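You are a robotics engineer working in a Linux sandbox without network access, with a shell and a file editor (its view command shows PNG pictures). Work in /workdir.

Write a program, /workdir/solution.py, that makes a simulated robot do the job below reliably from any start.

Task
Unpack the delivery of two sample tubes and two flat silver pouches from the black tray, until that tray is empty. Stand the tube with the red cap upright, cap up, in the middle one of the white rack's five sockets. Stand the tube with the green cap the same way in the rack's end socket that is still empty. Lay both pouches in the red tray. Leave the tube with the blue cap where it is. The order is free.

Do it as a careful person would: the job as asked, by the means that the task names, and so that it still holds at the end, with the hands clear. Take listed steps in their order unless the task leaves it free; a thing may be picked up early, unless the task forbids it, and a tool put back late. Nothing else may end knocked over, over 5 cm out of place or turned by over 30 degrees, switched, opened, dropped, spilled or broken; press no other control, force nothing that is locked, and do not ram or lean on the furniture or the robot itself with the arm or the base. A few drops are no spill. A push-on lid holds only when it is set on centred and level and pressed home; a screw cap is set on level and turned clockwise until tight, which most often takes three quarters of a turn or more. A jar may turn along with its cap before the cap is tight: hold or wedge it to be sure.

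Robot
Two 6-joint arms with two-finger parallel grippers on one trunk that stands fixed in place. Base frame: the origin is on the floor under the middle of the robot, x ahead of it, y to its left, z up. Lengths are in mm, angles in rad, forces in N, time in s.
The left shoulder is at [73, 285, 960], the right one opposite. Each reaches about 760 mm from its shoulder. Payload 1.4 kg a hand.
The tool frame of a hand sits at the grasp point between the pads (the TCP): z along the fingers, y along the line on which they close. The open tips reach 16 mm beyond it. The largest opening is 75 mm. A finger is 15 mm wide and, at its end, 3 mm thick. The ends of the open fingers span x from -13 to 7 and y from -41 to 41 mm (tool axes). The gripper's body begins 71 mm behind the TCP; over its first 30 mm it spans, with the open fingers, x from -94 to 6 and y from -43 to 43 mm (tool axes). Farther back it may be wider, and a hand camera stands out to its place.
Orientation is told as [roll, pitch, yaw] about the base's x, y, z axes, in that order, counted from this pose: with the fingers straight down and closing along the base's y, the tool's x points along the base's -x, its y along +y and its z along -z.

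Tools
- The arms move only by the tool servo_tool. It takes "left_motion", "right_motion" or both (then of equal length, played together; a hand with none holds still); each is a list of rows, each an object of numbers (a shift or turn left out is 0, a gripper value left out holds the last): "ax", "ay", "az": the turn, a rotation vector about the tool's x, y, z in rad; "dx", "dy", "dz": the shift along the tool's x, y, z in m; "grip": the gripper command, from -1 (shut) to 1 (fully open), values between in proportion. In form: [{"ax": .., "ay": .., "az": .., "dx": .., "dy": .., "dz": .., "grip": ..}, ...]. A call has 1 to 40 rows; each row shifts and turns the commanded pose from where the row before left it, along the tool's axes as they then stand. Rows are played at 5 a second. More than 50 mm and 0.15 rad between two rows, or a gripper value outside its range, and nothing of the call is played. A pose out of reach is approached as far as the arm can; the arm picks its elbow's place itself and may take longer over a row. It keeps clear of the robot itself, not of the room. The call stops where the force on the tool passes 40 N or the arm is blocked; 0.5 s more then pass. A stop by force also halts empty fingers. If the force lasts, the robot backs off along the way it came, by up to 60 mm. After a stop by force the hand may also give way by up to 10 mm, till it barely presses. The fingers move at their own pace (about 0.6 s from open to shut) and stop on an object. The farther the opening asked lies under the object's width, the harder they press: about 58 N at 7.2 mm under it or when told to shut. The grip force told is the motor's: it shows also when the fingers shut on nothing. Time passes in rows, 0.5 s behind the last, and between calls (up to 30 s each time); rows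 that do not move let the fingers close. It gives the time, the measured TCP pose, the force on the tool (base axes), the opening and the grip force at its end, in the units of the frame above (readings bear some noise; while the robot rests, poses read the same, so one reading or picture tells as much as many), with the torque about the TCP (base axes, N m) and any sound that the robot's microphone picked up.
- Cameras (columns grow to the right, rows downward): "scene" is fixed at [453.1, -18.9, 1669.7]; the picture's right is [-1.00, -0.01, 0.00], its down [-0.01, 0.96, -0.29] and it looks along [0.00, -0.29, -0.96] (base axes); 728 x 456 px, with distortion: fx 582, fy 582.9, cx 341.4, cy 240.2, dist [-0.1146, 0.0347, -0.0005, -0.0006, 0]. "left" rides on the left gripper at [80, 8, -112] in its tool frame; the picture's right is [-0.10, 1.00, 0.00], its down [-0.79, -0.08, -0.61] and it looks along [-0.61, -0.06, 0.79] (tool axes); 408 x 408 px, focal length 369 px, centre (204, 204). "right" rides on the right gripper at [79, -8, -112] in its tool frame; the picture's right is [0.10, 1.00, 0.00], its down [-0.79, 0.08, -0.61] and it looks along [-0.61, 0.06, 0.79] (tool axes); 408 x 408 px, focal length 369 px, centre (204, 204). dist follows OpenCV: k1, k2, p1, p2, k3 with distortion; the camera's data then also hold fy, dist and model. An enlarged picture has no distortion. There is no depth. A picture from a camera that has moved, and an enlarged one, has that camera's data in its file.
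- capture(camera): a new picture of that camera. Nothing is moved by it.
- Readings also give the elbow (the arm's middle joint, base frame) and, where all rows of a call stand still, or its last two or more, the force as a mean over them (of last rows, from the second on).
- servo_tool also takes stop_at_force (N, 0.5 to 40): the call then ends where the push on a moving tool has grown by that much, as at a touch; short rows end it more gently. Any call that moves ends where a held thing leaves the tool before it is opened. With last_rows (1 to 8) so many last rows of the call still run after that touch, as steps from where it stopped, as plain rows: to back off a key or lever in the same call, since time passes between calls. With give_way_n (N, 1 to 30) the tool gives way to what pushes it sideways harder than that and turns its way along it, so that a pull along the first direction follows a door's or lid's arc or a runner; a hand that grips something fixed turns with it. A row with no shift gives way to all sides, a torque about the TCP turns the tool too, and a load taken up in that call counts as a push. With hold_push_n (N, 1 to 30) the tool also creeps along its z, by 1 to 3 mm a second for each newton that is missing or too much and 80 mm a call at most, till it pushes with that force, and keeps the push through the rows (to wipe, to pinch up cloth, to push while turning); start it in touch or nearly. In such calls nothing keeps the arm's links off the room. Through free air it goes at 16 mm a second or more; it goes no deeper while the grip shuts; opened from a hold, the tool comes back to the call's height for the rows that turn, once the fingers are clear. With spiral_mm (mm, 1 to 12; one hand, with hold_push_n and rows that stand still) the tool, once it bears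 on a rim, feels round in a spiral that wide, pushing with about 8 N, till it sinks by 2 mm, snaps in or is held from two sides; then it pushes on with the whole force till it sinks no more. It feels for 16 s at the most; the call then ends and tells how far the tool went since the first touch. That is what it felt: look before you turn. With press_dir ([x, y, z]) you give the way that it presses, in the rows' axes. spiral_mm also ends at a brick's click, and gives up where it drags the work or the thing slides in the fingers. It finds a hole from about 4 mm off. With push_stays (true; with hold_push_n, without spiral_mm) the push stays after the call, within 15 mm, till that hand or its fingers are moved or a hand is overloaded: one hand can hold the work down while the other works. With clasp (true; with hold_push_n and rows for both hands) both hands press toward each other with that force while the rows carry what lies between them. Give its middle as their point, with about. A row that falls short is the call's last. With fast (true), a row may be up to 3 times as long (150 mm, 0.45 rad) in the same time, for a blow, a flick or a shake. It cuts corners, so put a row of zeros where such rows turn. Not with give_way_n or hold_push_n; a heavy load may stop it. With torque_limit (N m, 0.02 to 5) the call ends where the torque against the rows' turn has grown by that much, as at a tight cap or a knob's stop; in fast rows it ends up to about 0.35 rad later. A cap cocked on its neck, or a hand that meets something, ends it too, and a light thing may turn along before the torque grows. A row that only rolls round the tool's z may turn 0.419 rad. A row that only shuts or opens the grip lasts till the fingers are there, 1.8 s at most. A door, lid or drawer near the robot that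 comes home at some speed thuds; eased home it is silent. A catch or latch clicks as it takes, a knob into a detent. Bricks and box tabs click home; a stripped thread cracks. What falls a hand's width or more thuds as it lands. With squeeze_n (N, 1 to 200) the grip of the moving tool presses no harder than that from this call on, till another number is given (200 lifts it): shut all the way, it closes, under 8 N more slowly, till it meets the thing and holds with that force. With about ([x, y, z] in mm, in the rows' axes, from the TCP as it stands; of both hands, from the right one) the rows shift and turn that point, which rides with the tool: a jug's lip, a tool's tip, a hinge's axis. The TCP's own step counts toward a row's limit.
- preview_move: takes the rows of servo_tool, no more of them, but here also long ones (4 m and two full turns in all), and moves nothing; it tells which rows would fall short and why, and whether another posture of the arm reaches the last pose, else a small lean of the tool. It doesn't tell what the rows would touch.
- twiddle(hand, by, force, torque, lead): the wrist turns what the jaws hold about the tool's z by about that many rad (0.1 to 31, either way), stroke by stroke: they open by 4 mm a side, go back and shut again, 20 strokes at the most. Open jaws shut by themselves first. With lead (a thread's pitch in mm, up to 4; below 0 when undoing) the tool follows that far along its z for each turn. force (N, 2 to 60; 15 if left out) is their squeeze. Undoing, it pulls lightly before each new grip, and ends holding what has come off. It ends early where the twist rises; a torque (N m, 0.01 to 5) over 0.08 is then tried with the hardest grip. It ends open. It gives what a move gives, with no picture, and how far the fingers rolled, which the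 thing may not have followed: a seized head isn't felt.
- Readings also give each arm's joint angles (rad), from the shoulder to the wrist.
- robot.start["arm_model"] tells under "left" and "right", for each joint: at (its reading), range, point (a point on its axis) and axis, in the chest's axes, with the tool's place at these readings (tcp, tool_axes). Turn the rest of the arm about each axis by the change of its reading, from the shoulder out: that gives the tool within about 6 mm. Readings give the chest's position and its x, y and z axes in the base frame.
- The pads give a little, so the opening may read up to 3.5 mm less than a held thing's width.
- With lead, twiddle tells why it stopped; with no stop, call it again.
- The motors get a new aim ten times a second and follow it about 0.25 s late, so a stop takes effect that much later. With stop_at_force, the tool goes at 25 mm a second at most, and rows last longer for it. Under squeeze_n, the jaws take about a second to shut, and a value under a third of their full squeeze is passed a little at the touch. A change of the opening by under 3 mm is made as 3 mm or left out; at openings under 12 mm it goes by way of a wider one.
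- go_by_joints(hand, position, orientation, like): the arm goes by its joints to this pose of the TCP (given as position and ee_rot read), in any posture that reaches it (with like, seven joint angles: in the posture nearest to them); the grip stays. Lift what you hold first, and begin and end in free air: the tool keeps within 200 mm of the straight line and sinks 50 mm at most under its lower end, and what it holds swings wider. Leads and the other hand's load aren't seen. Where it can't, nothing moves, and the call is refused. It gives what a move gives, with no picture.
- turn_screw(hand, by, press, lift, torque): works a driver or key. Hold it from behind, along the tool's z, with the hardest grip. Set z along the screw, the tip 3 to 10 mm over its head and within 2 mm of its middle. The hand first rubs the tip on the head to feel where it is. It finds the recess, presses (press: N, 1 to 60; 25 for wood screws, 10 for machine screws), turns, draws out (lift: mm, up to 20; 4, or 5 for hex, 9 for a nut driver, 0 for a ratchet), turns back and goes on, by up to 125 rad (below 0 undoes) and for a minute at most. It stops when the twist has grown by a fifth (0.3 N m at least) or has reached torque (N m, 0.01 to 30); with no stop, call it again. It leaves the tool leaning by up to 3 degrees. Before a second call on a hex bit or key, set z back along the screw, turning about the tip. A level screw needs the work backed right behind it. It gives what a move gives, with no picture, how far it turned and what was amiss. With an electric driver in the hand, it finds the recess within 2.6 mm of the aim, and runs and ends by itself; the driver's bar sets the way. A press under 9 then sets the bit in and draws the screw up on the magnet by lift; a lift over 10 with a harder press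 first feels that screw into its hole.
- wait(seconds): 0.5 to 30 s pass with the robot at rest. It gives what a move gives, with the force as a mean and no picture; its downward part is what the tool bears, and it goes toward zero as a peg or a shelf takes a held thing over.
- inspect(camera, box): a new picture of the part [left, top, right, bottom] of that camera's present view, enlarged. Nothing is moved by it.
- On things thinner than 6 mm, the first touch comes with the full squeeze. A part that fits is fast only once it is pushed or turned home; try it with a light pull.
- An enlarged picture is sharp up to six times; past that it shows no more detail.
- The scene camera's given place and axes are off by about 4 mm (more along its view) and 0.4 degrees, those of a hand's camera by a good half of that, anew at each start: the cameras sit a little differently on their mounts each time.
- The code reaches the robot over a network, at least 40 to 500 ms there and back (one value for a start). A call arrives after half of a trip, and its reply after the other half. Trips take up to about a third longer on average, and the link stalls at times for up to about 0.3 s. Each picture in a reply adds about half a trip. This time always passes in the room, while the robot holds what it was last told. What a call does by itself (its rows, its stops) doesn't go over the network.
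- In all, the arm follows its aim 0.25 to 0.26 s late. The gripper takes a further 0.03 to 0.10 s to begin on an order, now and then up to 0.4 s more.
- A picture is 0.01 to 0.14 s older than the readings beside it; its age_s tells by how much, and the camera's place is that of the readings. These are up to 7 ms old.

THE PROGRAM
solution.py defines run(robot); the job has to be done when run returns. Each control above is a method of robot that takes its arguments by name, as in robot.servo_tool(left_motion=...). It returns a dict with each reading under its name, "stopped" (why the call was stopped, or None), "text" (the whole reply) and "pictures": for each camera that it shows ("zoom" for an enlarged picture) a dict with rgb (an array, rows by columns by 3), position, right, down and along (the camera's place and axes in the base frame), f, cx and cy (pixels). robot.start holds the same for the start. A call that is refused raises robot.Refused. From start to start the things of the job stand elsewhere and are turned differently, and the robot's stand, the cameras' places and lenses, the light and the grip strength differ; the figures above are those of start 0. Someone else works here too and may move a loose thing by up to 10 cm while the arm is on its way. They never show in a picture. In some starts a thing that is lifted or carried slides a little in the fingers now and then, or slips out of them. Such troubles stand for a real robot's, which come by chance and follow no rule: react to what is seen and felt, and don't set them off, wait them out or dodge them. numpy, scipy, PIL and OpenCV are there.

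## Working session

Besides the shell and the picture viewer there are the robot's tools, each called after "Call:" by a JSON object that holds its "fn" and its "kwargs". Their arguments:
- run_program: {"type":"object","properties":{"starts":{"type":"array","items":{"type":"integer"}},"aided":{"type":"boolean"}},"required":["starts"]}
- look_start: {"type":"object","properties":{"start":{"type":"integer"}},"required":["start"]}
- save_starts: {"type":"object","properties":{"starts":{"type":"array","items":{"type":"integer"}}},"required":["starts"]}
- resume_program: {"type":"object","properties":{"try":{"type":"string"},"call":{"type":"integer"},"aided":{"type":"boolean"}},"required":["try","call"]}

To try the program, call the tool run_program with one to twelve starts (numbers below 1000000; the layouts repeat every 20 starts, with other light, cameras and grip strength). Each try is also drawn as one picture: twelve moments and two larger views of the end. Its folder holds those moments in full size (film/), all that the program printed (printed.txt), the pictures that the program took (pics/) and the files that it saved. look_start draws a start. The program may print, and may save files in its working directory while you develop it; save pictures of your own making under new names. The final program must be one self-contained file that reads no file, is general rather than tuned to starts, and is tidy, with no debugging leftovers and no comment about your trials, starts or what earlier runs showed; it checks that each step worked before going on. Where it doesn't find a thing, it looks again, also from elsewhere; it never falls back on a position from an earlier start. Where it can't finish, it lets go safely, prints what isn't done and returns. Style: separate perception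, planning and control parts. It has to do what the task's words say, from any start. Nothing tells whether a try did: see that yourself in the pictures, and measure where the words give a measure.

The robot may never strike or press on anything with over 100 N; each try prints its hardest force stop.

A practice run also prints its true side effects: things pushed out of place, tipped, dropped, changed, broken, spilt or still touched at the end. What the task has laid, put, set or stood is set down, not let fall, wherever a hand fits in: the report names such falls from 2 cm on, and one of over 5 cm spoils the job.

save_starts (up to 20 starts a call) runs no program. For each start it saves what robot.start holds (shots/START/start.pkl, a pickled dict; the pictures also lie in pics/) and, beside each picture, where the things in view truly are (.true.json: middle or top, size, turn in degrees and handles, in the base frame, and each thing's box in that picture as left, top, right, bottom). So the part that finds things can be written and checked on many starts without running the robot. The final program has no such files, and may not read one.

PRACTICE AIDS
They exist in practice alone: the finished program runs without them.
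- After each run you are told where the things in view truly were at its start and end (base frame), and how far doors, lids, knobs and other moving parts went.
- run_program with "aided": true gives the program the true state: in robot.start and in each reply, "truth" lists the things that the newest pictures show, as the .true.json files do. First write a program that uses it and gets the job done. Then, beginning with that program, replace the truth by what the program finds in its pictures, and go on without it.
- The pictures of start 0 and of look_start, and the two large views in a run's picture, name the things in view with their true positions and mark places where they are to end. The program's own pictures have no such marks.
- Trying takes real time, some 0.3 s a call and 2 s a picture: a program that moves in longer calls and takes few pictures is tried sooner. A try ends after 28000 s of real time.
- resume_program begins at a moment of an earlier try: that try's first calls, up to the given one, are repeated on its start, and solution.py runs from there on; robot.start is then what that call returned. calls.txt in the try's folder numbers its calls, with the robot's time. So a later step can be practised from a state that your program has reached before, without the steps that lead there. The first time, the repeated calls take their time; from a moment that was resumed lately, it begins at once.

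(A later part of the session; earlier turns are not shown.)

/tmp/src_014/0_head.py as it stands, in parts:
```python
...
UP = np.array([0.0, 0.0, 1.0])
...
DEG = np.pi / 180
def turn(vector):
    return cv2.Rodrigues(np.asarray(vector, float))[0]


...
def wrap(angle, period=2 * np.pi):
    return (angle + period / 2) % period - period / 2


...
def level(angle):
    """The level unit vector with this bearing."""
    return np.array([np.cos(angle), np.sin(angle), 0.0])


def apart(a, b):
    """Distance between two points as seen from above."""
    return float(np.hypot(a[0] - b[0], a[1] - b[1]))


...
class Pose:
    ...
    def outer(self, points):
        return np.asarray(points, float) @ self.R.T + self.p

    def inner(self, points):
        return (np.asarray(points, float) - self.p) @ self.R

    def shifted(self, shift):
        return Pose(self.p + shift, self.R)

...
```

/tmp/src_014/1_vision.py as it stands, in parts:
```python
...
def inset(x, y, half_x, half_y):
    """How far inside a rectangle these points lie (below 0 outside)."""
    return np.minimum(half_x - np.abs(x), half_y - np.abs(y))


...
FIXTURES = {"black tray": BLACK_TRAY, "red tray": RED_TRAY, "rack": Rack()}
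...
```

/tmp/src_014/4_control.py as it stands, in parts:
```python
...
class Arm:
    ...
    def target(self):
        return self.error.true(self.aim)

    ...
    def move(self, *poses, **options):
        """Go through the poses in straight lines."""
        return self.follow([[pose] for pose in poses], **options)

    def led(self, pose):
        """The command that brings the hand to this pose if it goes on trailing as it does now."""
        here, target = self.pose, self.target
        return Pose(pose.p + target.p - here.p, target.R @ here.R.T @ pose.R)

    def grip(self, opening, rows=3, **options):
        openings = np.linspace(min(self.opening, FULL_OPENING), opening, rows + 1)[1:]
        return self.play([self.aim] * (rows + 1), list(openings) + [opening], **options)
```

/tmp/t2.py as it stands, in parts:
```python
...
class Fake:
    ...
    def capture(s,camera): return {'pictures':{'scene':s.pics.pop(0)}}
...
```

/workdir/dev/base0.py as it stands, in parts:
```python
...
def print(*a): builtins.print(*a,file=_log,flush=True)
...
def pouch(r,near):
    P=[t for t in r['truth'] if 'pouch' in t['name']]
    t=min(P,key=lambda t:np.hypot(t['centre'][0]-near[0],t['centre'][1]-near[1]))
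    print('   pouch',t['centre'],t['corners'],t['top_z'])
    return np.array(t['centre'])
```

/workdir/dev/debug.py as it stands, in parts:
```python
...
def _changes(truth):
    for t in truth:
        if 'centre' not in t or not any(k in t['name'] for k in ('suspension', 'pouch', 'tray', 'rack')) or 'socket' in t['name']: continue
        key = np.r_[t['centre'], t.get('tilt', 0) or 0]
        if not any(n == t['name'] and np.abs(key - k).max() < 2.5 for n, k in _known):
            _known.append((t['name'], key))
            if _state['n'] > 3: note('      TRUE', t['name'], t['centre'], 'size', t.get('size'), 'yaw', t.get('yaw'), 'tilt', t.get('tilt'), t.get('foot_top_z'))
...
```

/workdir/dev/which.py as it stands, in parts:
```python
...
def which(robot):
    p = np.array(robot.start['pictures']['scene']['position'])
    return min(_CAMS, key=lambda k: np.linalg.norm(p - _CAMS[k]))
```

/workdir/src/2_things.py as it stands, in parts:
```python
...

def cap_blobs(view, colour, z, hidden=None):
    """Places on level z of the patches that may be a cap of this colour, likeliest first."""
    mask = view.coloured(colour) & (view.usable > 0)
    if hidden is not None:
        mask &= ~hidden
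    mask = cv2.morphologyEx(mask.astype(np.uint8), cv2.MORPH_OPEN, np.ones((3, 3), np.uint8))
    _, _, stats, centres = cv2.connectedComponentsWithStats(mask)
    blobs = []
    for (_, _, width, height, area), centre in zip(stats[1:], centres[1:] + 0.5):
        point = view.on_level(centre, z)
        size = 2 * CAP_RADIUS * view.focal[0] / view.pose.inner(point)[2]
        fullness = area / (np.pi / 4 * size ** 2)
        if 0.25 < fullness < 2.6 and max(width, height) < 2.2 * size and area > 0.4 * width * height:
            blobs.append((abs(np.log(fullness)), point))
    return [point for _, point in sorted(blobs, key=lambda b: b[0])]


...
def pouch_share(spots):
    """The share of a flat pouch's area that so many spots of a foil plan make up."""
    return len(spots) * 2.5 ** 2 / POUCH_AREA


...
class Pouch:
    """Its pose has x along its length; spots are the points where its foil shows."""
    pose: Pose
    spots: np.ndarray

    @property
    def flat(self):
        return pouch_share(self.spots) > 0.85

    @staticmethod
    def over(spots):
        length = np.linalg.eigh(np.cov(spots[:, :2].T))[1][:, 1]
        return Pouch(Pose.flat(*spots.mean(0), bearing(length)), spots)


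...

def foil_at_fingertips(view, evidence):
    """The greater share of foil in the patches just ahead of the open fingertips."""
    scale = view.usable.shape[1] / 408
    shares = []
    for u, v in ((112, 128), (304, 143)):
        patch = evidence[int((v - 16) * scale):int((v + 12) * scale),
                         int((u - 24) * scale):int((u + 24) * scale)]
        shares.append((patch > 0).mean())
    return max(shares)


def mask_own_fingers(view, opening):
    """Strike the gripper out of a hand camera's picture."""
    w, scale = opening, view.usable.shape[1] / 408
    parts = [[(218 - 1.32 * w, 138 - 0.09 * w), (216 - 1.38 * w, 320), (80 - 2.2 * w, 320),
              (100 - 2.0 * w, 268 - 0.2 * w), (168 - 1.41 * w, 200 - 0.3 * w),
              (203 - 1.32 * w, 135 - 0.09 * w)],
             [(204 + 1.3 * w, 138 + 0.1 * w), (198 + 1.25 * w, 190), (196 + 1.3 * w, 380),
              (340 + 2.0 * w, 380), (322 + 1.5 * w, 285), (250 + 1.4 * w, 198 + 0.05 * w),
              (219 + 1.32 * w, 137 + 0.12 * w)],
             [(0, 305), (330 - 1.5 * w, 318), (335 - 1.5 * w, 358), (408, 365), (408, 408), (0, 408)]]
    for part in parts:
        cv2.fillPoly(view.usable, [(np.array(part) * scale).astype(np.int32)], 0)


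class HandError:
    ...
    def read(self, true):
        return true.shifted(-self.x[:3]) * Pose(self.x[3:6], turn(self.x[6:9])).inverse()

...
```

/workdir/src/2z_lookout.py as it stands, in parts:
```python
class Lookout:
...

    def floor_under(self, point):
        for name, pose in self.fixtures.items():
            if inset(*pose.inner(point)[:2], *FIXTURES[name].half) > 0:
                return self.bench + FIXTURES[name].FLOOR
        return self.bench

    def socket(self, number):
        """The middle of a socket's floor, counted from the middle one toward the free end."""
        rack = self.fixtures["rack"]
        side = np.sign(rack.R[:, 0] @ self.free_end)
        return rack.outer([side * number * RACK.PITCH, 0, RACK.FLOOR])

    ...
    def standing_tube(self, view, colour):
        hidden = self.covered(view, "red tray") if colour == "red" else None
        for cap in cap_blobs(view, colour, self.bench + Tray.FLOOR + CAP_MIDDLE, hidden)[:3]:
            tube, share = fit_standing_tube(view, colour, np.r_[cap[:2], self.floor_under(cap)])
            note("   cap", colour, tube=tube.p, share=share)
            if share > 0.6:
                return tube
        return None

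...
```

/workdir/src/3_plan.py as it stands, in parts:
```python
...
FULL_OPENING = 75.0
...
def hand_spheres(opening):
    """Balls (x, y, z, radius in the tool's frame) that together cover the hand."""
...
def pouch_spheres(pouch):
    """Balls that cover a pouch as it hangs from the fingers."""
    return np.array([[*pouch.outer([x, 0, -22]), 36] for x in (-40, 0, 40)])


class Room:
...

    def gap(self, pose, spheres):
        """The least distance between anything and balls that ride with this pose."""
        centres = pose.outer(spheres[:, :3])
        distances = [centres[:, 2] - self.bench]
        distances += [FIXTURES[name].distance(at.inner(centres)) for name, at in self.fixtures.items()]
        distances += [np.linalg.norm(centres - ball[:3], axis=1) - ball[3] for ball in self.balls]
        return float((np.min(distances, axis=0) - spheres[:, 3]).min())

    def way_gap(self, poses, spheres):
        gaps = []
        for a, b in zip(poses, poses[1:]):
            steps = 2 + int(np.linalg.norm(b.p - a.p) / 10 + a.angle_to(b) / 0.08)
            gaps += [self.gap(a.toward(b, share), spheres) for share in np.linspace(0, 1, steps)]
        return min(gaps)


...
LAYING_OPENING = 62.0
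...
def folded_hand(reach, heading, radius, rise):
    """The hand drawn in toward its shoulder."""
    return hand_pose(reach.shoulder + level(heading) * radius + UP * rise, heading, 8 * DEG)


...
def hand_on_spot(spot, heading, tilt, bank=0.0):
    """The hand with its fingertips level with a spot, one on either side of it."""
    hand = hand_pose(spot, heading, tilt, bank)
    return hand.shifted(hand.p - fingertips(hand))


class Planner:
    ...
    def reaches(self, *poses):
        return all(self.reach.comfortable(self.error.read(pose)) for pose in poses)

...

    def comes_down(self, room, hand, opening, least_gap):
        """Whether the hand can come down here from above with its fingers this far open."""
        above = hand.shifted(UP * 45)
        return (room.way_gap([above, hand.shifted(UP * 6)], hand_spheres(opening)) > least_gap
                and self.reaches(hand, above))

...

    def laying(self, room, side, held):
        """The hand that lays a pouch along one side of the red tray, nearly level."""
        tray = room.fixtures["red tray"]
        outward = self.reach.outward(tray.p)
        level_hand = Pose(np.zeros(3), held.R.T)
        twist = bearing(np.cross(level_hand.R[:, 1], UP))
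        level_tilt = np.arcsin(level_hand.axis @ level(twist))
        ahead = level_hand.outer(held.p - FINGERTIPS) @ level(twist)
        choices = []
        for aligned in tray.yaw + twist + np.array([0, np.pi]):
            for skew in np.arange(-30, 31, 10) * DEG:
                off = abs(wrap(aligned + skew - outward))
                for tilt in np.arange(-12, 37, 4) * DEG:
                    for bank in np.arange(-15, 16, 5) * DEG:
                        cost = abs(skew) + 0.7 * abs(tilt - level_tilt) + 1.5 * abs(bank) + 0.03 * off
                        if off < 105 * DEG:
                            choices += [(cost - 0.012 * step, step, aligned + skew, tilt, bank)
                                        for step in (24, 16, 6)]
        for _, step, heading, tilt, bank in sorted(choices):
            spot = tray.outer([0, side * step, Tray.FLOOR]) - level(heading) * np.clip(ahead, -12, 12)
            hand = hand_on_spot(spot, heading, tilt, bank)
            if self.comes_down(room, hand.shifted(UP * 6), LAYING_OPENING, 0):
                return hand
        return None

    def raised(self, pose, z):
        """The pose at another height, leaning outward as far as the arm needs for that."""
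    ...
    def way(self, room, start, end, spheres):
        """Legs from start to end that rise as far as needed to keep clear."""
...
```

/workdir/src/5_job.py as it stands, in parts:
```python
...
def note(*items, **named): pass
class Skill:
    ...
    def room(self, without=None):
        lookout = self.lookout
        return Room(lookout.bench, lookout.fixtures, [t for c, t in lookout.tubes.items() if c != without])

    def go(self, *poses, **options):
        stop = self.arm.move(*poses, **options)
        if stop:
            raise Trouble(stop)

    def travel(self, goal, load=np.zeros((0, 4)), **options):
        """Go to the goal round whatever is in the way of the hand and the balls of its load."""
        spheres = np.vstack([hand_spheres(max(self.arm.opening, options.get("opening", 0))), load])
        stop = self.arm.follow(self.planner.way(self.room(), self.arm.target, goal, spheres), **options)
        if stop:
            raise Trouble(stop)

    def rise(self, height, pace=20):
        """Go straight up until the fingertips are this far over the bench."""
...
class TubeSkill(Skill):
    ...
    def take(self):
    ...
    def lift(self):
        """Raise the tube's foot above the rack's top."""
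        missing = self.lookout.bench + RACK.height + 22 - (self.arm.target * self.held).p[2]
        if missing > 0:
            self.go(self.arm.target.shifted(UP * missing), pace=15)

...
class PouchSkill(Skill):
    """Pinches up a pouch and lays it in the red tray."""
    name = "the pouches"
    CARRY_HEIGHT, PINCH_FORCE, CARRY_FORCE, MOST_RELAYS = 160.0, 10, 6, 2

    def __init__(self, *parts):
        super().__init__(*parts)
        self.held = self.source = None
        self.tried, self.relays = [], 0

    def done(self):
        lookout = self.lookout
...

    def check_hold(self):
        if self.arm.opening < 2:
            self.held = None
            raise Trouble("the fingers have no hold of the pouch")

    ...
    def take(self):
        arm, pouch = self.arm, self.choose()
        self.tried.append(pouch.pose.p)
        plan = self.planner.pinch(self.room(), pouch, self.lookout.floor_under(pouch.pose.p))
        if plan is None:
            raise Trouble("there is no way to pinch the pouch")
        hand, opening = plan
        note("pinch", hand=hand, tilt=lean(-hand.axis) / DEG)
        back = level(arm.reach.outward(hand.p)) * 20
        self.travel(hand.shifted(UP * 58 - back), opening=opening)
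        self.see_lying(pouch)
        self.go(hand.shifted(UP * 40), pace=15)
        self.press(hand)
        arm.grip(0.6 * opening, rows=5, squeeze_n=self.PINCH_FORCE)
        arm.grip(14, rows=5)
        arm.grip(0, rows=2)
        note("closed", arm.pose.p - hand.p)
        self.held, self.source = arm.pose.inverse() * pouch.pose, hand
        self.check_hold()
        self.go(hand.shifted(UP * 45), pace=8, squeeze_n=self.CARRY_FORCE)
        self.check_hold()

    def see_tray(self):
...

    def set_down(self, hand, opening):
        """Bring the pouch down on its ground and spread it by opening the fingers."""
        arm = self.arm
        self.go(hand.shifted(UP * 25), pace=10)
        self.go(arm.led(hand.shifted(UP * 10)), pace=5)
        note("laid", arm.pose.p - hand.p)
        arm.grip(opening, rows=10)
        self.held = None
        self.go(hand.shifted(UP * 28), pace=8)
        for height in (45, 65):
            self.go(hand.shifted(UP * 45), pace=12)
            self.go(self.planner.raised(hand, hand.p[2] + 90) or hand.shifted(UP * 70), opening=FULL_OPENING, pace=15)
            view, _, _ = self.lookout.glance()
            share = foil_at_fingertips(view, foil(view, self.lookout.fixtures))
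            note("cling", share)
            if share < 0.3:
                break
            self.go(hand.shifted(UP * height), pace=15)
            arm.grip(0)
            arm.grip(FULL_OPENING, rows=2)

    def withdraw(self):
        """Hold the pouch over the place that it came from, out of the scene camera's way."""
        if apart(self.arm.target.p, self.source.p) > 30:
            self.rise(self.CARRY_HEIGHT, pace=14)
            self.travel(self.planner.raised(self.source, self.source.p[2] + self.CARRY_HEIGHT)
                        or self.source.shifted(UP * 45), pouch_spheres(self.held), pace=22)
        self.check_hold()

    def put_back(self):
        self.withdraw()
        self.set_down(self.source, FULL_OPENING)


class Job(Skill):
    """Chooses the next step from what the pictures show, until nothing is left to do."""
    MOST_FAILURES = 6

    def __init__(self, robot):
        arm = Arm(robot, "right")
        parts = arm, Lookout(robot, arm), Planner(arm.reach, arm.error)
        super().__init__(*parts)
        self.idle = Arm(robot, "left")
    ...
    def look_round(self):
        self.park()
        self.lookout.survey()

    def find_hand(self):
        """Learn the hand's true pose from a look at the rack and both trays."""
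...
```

View /tmp/m.png

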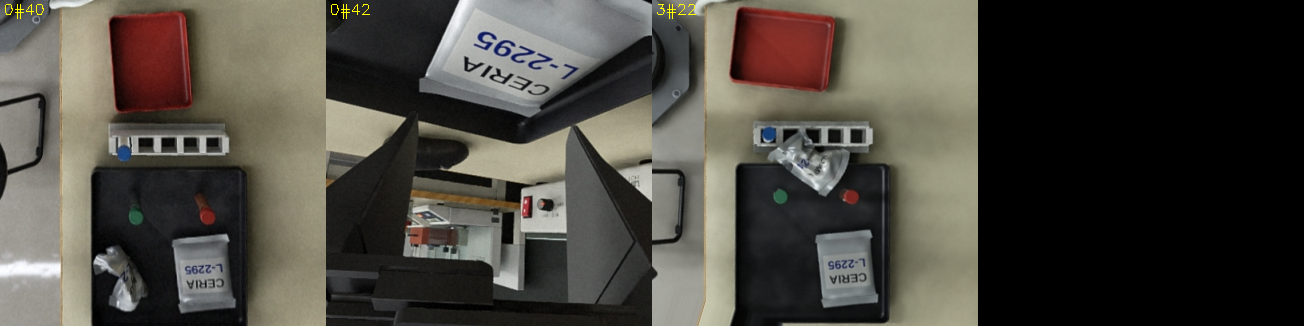

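```bash
cd /workdir; python3 - <<'E'
p='src/2_things.py'; s=open(p).read()
a=s.index('def foil_at_fingertips'); b=s.index('def mask_own_fingers')
s=s[:a]+s[b:]
open(p,'w').write(s)

p='src/3_plan.py'; s=open(p).read()
a=s.index('    def comes_down('); b=s.index('    def laying(')
s=s[:a]+'''    def comes_down(self, room, hand, openings, least_gap):
        """Whether the hand can come down here from above and bring its fingers to each opening."""
        low, above = hand.shifted(UP * 6), hand.shifted(UP * 45)
        return (all(room.gap(low, hand_spheres(opening)) > least_gap for opening in openings)
                and room.way_gap([above, low], hand_spheres(openings[0])) > least_gap
                and self.reaches(hand, above))

    def pinch(self, room, pouch):
        """The hand that pinches a pouch, best at its middle and square to its length; and its opening."""
        outward = self.reach.outward(pouch.pose.p)
        angles = []
        for skew in np.arange(0, 360, 10) * DEG:
            heading = pouch.pose.yaw + skew
            off = abs(wrap(heading - outward))
            for tilt in np.arange(0, 41, 2) * DEG:
                cost = abs(wrap(skew, np.pi)) + 0.3 * tilt + 2 * max(tilt - 22 * DEG, 0) + 0.05 * off
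                if off < 105 * DEG:
                    angles.append((cost, heading, tilt))
        steps = np.arange(-45, 46, 15)
        spots = [pouch.pose.outer([x, y, 0]) for x in steps for y in steps[1:-1]]
        grips = [(apart(spot, pouch.pose.p) + FULL_OPENING - opening, opening, tuple(spot))
                 for spot in spots for opening in (FULL_OPENING, 50.0)
                 if pouch_share(pouch.spots_near(spot, 20)) > 0.05 or apart(spot, pouch.pose.p) < 1]
        for _, opening, spot in sorted(grips):
            for _, heading, tilt in sorted(angles):
                hand = hand_on_spot(room.on_floor(spot), heading, tilt)
                if self.comes_down(room, hand, (opening, opening / 2, 0), 2):
                    return hand, opening
        return None

'''+s[b:]
s=s.replace("self.comes_down(room, hand.shifted(UP * 6), LAYING_OPENING, 0)","self.comes_down(room, hand.shifted(UP * 6), [LAYING_OPENING], 0)")
s=s.replace("np.clip(ahead, -12, 12)","np.clip(ahead, -20, 20)")
s=s.replace('''    def gap(self, pose, spheres):
''','''    def on_floor(self, point):
        return on_floor(point, self.bench, self.fixtures)

    def gap(self, pose, spheres):
''')
open(p,'w').write(s)

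p='src/2_things.py'; s=open(p).read()
s=s.replace('''    @staticmethod
    def over(spots):''','''    def spots_near(self, point, radius):
        return self.spots[np.linalg.norm(self.spots[:, :2] - point[:2], axis=1) < radius]

    @staticmethod
    def over(spots):''')
s=s.replace('''def cap_blobs(''','''def on_floor(point, bench, fixtures):
    """The spot under a point: on the floor of a tray or of the rack, or else on the bench."""
    for name, pose in fixtures.items():
        if inset(*pose.inner(point)[:2], *FIXTURES[name].half) > 0:
            bench += FIXTURES[name].FLOOR
            break
    return np.array([point[0], point[1], bench])


def cap_blobs(''')
open(p,'w').write(s)

p='src/2z_lookout.py'; s=open(p).read()
a=s.index('    def floor_under('); b=s.index('    def socket(')
s=s[:a]+s[b:]
s=s.replace("np.r_[cap[:2], self.floor_under(cap)]","on_floor(cap, self.bench, self.fixtures)")
open(p,'w').write(s)

p='src/5_job.py'; s=open(p).read()
s=s.replace("self.planner.pinch(self.room(), pouch, self.lookout.floor_under(pouch.pose.p))","self.planner.pinch(self.room(), pouch)")
s=s.replace("160.0, 10, 6, 2","160.0, 10, 20, 2")
s=s.replace('''    def check_hold(self):
        if self.arm.opening < 2:
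            self.held = None
            raise''','''    def holding(self):
        return self.arm.opening > 1.2

    def check_hold(self):
        if not self.holding():
            raise''')
a=s.index('    def set_down(self, hand, opening)'); b=s.index('class Job(')
s=s[:a]+'''    def set_down(self, hand, opening):
        """Bring the pouch down on its ground and spread it by opening the fingers.

        Fingers that feel empty may still hold some foil, so they too open low. Foil may also
        cling to a fingertip; shutting and opening again, just above the pouch, strips it off.
        """
        arm = self.arm
        self.go(hand.shifted(UP * 40), pace=12)
        if self.holding():
            self.go(hand.shifted(UP * 25), pace=10)
            self.go(arm.led(hand.shifted(UP * 10)), pace=5)
        note("laid", arm.pose.p - hand.p)
        arm.grip(opening, rows=10)
        self.held = None
        self.go(hand.shifted(UP * 45), pace=8)
        self.rise(85, pace=15)
        arm.grip(0)
        arm.grip(FULL_OPENING, rows=2)

    def withdraw(self):
        """Hold the pouch over the place that it came from, out of the scene camera's way."""
        if apart(self.arm.target.p, self.source.p) > 30:
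            self.rise(self.CARRY_HEIGHT, pace=14)
            self.travel(self.planner.raised(self.source, self.source.p[2] + self.CARRY_HEIGHT)
                        or self.source.shifted(UP * 45), pouch_spheres(self.held), pace=22)

    def put_back(self):
        self.withdraw()
        self.set_down(self.source, FULL_OPENING)


'''+s[b:]
s=s.replace('''        lookout = self.lookout
        tray, load = lookout''','''        self.check_hold()
        lookout = self.lookout
        tray, load = lookout''')
s=s.replace('''        self.go(hand.shifted(UP * 45), pace=8, squeeze_n=self.CARRY_FORCE)
        self.check_hold()
''','''        self.go(hand.shifted(UP * 45), pace=8, squeeze_n=self.CARRY_FORCE)
''')
open(p,'w').write(s)

import pickle
c=pickle.load(open('runs/016_start20/calls.pkl','rb'))
for t in c[13][2].get('truth',[]) or c[11][2].get('truth',[]):
    if 'suspension' in t['name']: print(t)
E
cat > dev/p7.py <<'E'
def true_tube(robot, near):
    robot.capture(camera='scene')
    ts = [t for t in robot.truth if t['name'] == 'suspension tube']
    return min(ts, key=lambda t: apart(t['centre'], near))
def snap(job, tag):
    r = job.robot.capture(camera='right')
    note(tag, [{k: v for k, v in t.items() if k not in ('box', 'name', 'size')} for t in r.get('truth', []) if t['name'] == 'suspension tube' and apart(t['centre'], job.arm.pose.p) < 90])
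def run(robot):
    st = which(robot)
    job = Job(robot); arm, lk = job.arm, job.lookout; job.robot = robot
    if job.idle.pose.p[1] < 150: job.idle.move(folded_hand(job.idle.reach, -65 * DEG, 240, 90))
    job.look_round(); job.find_hand()
    sk = job.tasks[0]
    sk.take(); sk.lift()
    foot = (arm.pose * sk.held).p; heading = arm.reach.outward(foot)
    hand = arm.target
    turned = Pose(hand.p + UP * 10, turn(level(heading - np.pi / 2) * 45 * DEG) @ hand.R)
    sk.go(turned, pace=12); snap(job, 'tilted')
    for force in (4, 3, 2, 1.5, 1):
        arm.grip(0, rows=6, squeeze_n=force); snap(job, f'F{force}')
    arm.grip(0, rows=4, squeeze_n=25); snap(job, 'tight')
    arm.grip(50); sk.held = None
    job.rise(130); job.look_round(); note(robot.truth)
E
dev/build.sh dev/which.py dev/p7.py
```

```text
{'name': 'suspension tube', 'centre': [600.0, -410.0, 786.0], 'size': [22.0, 22.0, 85.0], 'yaw': 0.0, 'tilt': 0, 'foot_top_z': [744.0, 829.0]}
{'name': 'suspension tube', 'centre': [475.0, -408.0, 833.0], 'size': [22.0, 22.0, 85.0], 'yaw': 0.0, 'tilt': 2, 'foot_top_z': [790.0, 876.0]}
{'name': 'suspension tube', 'centre': [460.0, -300.0, 787.0], 'size': [22.0, 22.0, 85.0], 'yaw': 0.0, 'tilt': 0, 'foot_top_z': [745.0, 830.0]}
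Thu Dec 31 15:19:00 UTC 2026
```

Call:
{"fn": "run_program", "kwargs": {"starts": [2,7,8], "aided": true}}

```text
start 2: the program ran to its end; ended at 48 s after 30 calls; force stops 0; side effects: none; picture: runs/018_start2/film.png
truly, at the start (base frame, mm): suspension tube middle [550.0, -410.0, 786.0], turned 0.0 degrees; tube rack third socket top [490.0, -300.0, 745.0], turned 0.0 degrees; suspension tube middle [430.0, -410.0, 786.0], turned 0.0 degrees; tube rack fifth socket top [570.0, -300.0, 745.0], turned 0.0 degrees; sample pouch middle [425.0, -550.0, 750.0]; tested tray middle [520.0, -143.0, 755.0], turned -10.0 degrees; sample pouch middle [555.0, -550.0, 750.0]; particle sizer power switch middle [435.0, 60.0, 820.0], turned to 7.0 degrees (shut -7.0, open 7.0); suspension tube middle [410.0, -300.0, 787.0], turned 0.0 degrees; waste hose middle [355.0, 66.0, 641.0]; accessory tray middle [490.0, -500.0, 754.0], turned 0.0 degrees; tube rack middle [490.0, -300.0, 760.0], turned 0.0 degrees; supply hose middle [332.0, 175.0, 609.0]; particle sizer bath lid middle [471.0, 188.0, 1197.0], turned to -0.0 degrees (shut 0.0, open 95.0)
truly, at the end (base frame, mm): suspension tube middle [550.0, -410.0, 786.0], turned 0.0 degrees; tube rack third socket top [490.0, -300.0, 745.0], turned 0.0 degrees; suspension tube middle [409.0, -401.0, 755.0], turned 72.0 degrees; tube rack fifth socket top [570.0, -300.0, 745.0], turned 0.0 degrees; sample pouch middle [425.0, -550.0, 750.0]; tested tray middle [520.0, -143.0, 755.0], turned -10.0 degrees; sample pouch middle [555.0, -550.0, 750.0]; suspension tube middle [410.0, -300.0, 787.0], turned 0.0 degrees; particle sizer power switch middle [435.0, 60.0, 820.0], turned to 7.0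 degrees (shut -7.0, open 7.0); accessory tray middle [490.0, -500.0, 754.0], turned 0.0 degrees; particle sizer bath lid middle [471.0, 188.0, 1197.0], turned to -0.0 degrees (shut 0.0, open 95.0); tube rack middle [490.0, -300.0, 760.0], turned 0.0 degrees; waste hose middle [355.0, 66.0, 641.0]; supply hose middle [332.0, 175.0, 609.0]
truly, parts that move: particle sizer power switch turns from -7 (shut) to 7 (open) degrees: 7 at the start, 7 to 7 on the way, 7 at the end; particle sizer bath lid turns from 0 (shut) to 95 (open) degrees: -0 at the start, -0 to -0 on the way, -0 at the end

start 7: the program ran to its end; ended at 54 s after 30 calls; force stops 0; side effects: none; picture: runs/018_start7/film.png
truly, at the start (base frame, mm): suspension tube middle [550.0, -360.0, 786.0], turned 0.0 degrees; tube rack third socket top [490.0, -250.0, 745.0], turned 0.0 degrees; suspension tube middle [430.0, -360.0, 786.0], turned 0.0 degrees; tube rack fifth socket top [570.0, -250.0, 745.0], turned 0.0 degrees; sample pouch middle [425.0, -500.0, 750.0]; tested tray middle [502.0, -102.0, 755.0], turned -9.0 degrees; sample pouch middle [555.0, -500.0, 750.0]; suspension tube middle [410.0, -250.0, 787.0], turned 0.0 degrees; particle sizer power switch middle [435.0, 110.0, 820.0], turned to 7.0 degrees (shut -7.0, open 7.0); tube rack middle [490.0, -250.0, 760.0], turned 0.0 degrees; accessory tray middle [490.0, -450.0, 754.0], turned 0.0 degrees; waste hose middle [355.0, 116.0, 641.0]; supply hose middle [332.0, 225.0, 609.0]
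truly, at the end (base frame, mm): suspension tube middle [550.0, -360.0, 786.0], turned 0.0 degrees; tube rack third socket top [490.0, -250.0, 745.0], turned 0.0 degrees; suspension tube middle [448.0, -330.0, 755.0], turned 109.0 degrees; tube rack fifth socket top [570.0, -250.0, 745.0], turned 0.0 degrees; sample pouch middle [425.0, -500.0, 750.0]; tested tray middle [502.0, -102.0, 755.0], turned -9.0 degrees; sample pouch middle [555.0, -500.0, 750.0]; particle sizer power switch middle [435.0, 110.0, 820.0], turned to 7.0 degrees (shut -7.0, open 7.0); suspension tube middle [410.0, -250.0, 787.0], turned 0.0 degrees; accessory tray middle [490.0, -450.0, 754.0], turned 0.0 degrees; waste hose middle [355.0, 116.0, 641.0]; tube rack middle [490.0, -250.0, 760.0], turned 0.0 degrees
truly, parts that move: particle sizer power switch turns from -7 (shut) to 7 (open) degrees: 7 at the start, 7 to 7 on the way, 7 at the end

start 8: the program ran to its end; ended at 44 s after 30 calls; force stops 0; side effects: none; picture: runs/018_start8/film.png
truly, at the start (base frame, mm): suspension tube middle [550.0, -410.0, 786.0], turned 0.0 degrees; tube rack third socket top [490.0, -300.0, 745.0], turned 0.0 degrees; suspension tube middle [430.0, -410.0, 786.0], turned 0.0 degrees; tube rack fifth socket top [570.0, -300.0, 745.0], turned 0.0 degrees; sample pouch middle [425.0, -550.0, 750.0]; tested tray middle [483.0, -139.0, 755.0], turned -171.0 degrees; sample pouch middle [555.0, -550.0, 750.0]; particle sizer power switch middle [435.0, 60.0, 820.0], turned to 7.0 degrees (shut -7.0, open 7.0); suspension tube middle [410.0, -300.0, 787.0], turned 0.0 degrees; tube rack middle [490.0, -300.0, 760.0], turned 0.0 degrees; waste hose middle [355.0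, 66.0, 641.0]; accessory tray middle [490.0, -500.0, 754.0], turned 0.0 degrees; supply hose middle [332.0, 175.0, 609.0]
truly, at the end (base frame, mm): suspension tube middle [550.0, -410.0, 786.0], turned 0.0 degrees; tube rack third socket top [490.0, -300.0, 745.0], turned 0.0 degrees; suspension tube middle [438.0, -376.0, 755.0], turned 88.0 degrees; tube rack fifth socket top [570.0, -300.0, 745.0], turned 0.0 degrees; sample pouch middle [425.0, -550.0, 750.0]; tested tray middle [483.0, -139.0, 755.0], turned -171.0 degrees; sample pouch middle [555.0, -550.0, 750.0]; particle sizer power switch middle [435.0, 60.0, 820.0], turned to 7.0 degrees (shut -7.0, open 7.0); suspension tube middle [410.0, -300.0, 787.0], turned 0.0 degrees; accessory tray middle [489.0, -500.0, 754.0], turned 0.0 degrees; tube rack middle [490.0, -300.0, 760.0], turned 0.0 degrees; waste hose middle [355.0, 66.0, 641.0]; supply hose middle [332.0, 175.0, 609.0]
truly, parts that move: particle sizer power switch turns from -7 (shut) to 7 (open) degrees: 7 at the start, 7 to 7 on the way, 7 at the end
```

```bash
cd /workdir; for s in 2 7 8; do grep -B1 "tilted\|\] F[0-9]\|tight" runs/018_start$s/log.txt | sed 's/aim.*tilt \(.*\) F .* w/t\1 w/' | cut -c1-150 | paste - -; grep "cap \|tubes=" runs/018_start$s/log.txt | tail -5 | cut -c1-200; done; python3 dev/caps.py 7 0.65 018_start2:11-30 018_start7:11-30 018_start8:24-30
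```

```text
[27s #15]       TRUE suspension tube (452.00, -413.00, 850.00) size (22.00, 22.00, 85.00) yaw 7.00 tilt 44 (810.00, 891.00)	[27s #15] tilted ({centre:(452.00, -413.00, 850.00), yaw:7.00, tilt:44, foot_top_z:(810.00, 891.00)})
[30s #16]    mv r 7 t60.16 w 21.30 g 7.10 	[30s #17] F4 ({centre:(452.00, -413.00, 851.00), yaw:7.00, tilt:44, foot_top_z:(810.00, 891.00)})
[32s #18]    mv r 7 t60.16 w 21.30 g 5.60 	[32s #19] F3 ({centre:(452.00, -413.00, 851.00), yaw:7.00, tilt:44, foot_top_z:(810.00, 891.00)})
[35s #20]    mv r 7 t60.16 w 21.30 g 5.90 	[35s #21] F2 ({centre:(452.00, -413.00, 851.00), yaw:7.00, tilt:44, foot_top_z:(810.00, 891.00)})
[37s #22]    mv r 7 t60.16 w 21.30 g 5.90 	[37s #23] F1.5 ({centre:(452.00, -414.00, 851.00), yaw:7.00, tilt:44, foot_top_z:(810.00, 891.00)})
[40s #24]    mv r 7 t60.15 w 21.30 g 5.80 	[40s #25] F1 ({centre:(451.00, -414.00, 851.00), yaw:7.00, tilt:44, foot_top_z:(810.00, 891.00)})
[42s #26]    mv r 5 t60.17 w 21.00 g 22.10 	[42s #27] tight ({centre:(451.00, -415.00, 851.00), yaw:7.00, tilt:44, foot_top_z:(810.00, 891.00)})
[18s #9]    cap green tube=[ 433.2 -412.8  747.7] share=1.00
[48s #30]    cap red tube=[ 554.3 -411.7  746.4] share=1.00
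[48s #30]    cap green tube=[ 388.6 -363.8  746.4] share=0.57
[48s #30]    cap blue tube=[ 413.4 -302.1  747.4] share=1.00
[48s #30]        tubes={red:[ 554.3 -411.7  746.4], blue:[ 413.4 -302.1  747.4]} pouches=((<[ 427.6 -552.6  754.4] yaw-90.0 z[ 0.   0.  57.3]>, 1.05), (<[ 557.6 -552.6  754.4] yaw-84.0 z[ 0.   0.  57.
[30s #15]       TRUE suspension tube (445.00, -362.00, 862.00) size (22.00, 22.00, 85.00) yaw 4.00 tilt 44 (823.00, 902.00)	[30s #15] tilted ({centre:(445.00, -362.00, 862.00), yaw:4.00, tilt:44, foot_top_z:(823.00, 902.00)})
[33s #16]    mv r 7 t62.69 w 21.40 g 6.90 	[33s #17] F4 ({centre:(445.00, -362.00, 862.00), yaw:4.00, tilt:44, foot_top_z:(823.00, 901.00)})
[36s #18]    mv r 7 t62.69 w 21.40 g 7.20 	[36s #19] F3 ({centre:(445.00, -362.00, 862.00), yaw:4.00, tilt:44, foot_top_z:(823.00, 901.00)})
[38s #20]    mv r 7 t62.86 w 21.60 g 5.70 	[38s #21] F2 ({centre:(445.00, -362.00, 863.00), yaw:4.00, tilt:44, foot_top_z:(824.00, 902.00)})
[41s #22]    mv r 7 t62.75 w 21.60 g 5.10 	[41s #23] F1.5 ({centre:(445.00, -362.00, 863.00), yaw:4.00, tilt:44, foot_top_z:(823.00, 902.00)})
[45s #24]    mv r 7 t62.75 w 21.60 g 4.20 	[45s #25] F1 ({centre:(445.00, -362.00, 863.00), yaw:4.00, tilt:44, foot_top_z:(823.00, 902.00)})
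[47s #26]    mv r 5 t62.75 w 21.10 g 23.30 	[47s #27] tight ({centre:(445.00, -362.00, 863.00), yaw:4.00, tilt:44, foot_top_z:(823.00, 902.00)})
[19s #9]    cap green tube=[ 436.7 -357.9  739.8] share=1.00
[53s #30]    cap red tube=[ 555.8 -355.9  738.9] share=1.00
[53s #30]    cap green tube=[ 417.7 -343.8  738.9] share=0.57
[53s #30]    cap blue tube=[ 416.  -246.1  739.9] share=1.00
[53s #30]        tubes={red:[ 555.8 -355.9  738.9], blue:[ 416.  -246.1  739.9]} pouches=((<[ 429.9 -492.5  746.9] yaw-90.0 z[ 0.   0.  57.3]>, 1.04), (<[ 559.9 -495.   746.9] yaw-84.0 z[ 0.   0.  57.
[26s #15]       TRUE suspension tube (446.00, -419.00, 858.00) size (22.00, 22.00, 85.00) yaw 3.00 tilt 44 (818.00, 898.00)	[26s #15] tilted ({centre:(446.00, -419.00, 858.00), yaw:3.00, tilt:44, foot_top_z:(818.00, 898.00)})
[28s #16]    mv r 7 t59.71 w 21.20 g 8.00 	[28s #17] F4 ({centre:(445.00, -419.00, 858.00), yaw:3.00, tilt:43, foot_top_z:(817.00, 898.00)})
[30s #18]    mv r 7 t60.22 w 21.20 g 6.30 	[30s #19] F3 ({centre:(446.00, -419.00, 859.00), yaw:3.00, tilt:44, foot_top_z:(818.00, 899.00)})
[32s #20]    mv r 7 t60.11 w 21.20 g 6.50 	[32s #21] F2 ({centre:(446.00, -419.00, 858.00), yaw:3.00, tilt:44, foot_top_z:(818.00, 899.00)})
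[34s #22]    mv r 7 t60.11 w 21.20 g 6.00 	[34s #23] F1.5 ({centre:(446.00, -419.00, 858.00), yaw:3.00, tilt:44, foot_top_z:(818.00, 899.00)})
[37s #24]    mv r 7 t60.11 w 21.20 g 6.10 	[37s #25] F1 ({centre:(446.00, -419.00, 858.00), yaw:3.00, tilt:44, foot_top_z:(818.00, 898.00)})
[38s #26]    mv r 5 t60.10 w 21.00 g 20.70 	[38s #27] tight ({centre:(446.00, -419.00, 858.00), yaw:3.00, tilt:44, foot_top_z:(818.00, 898.00)})
[16s #9]    cap green tube=[ 425.1 -411.1  735.8] share=1.00
[44s #30]    cap red tube=[ 544.8 -409.5  735.4] share=1.00
[44s #30]    cap green tube=[ 402.4 -346.5  731.4] share=0.77
[44s #30]    cap blue tube=[ 405.  -300.7  736.3] share=1.00
[44s #30]        tubes={red:[ 544.8 -409.5  735.4], green:[ 402.4 -346.5  731.4], blue:[ 405.  -300.7  736.3]} pouches=((<[ 417.5 -549.9  743.4] yaw-90.0 z[ 0.   0.  57.3]>, 1.03), (<[ 547.5 -549.9  7
```

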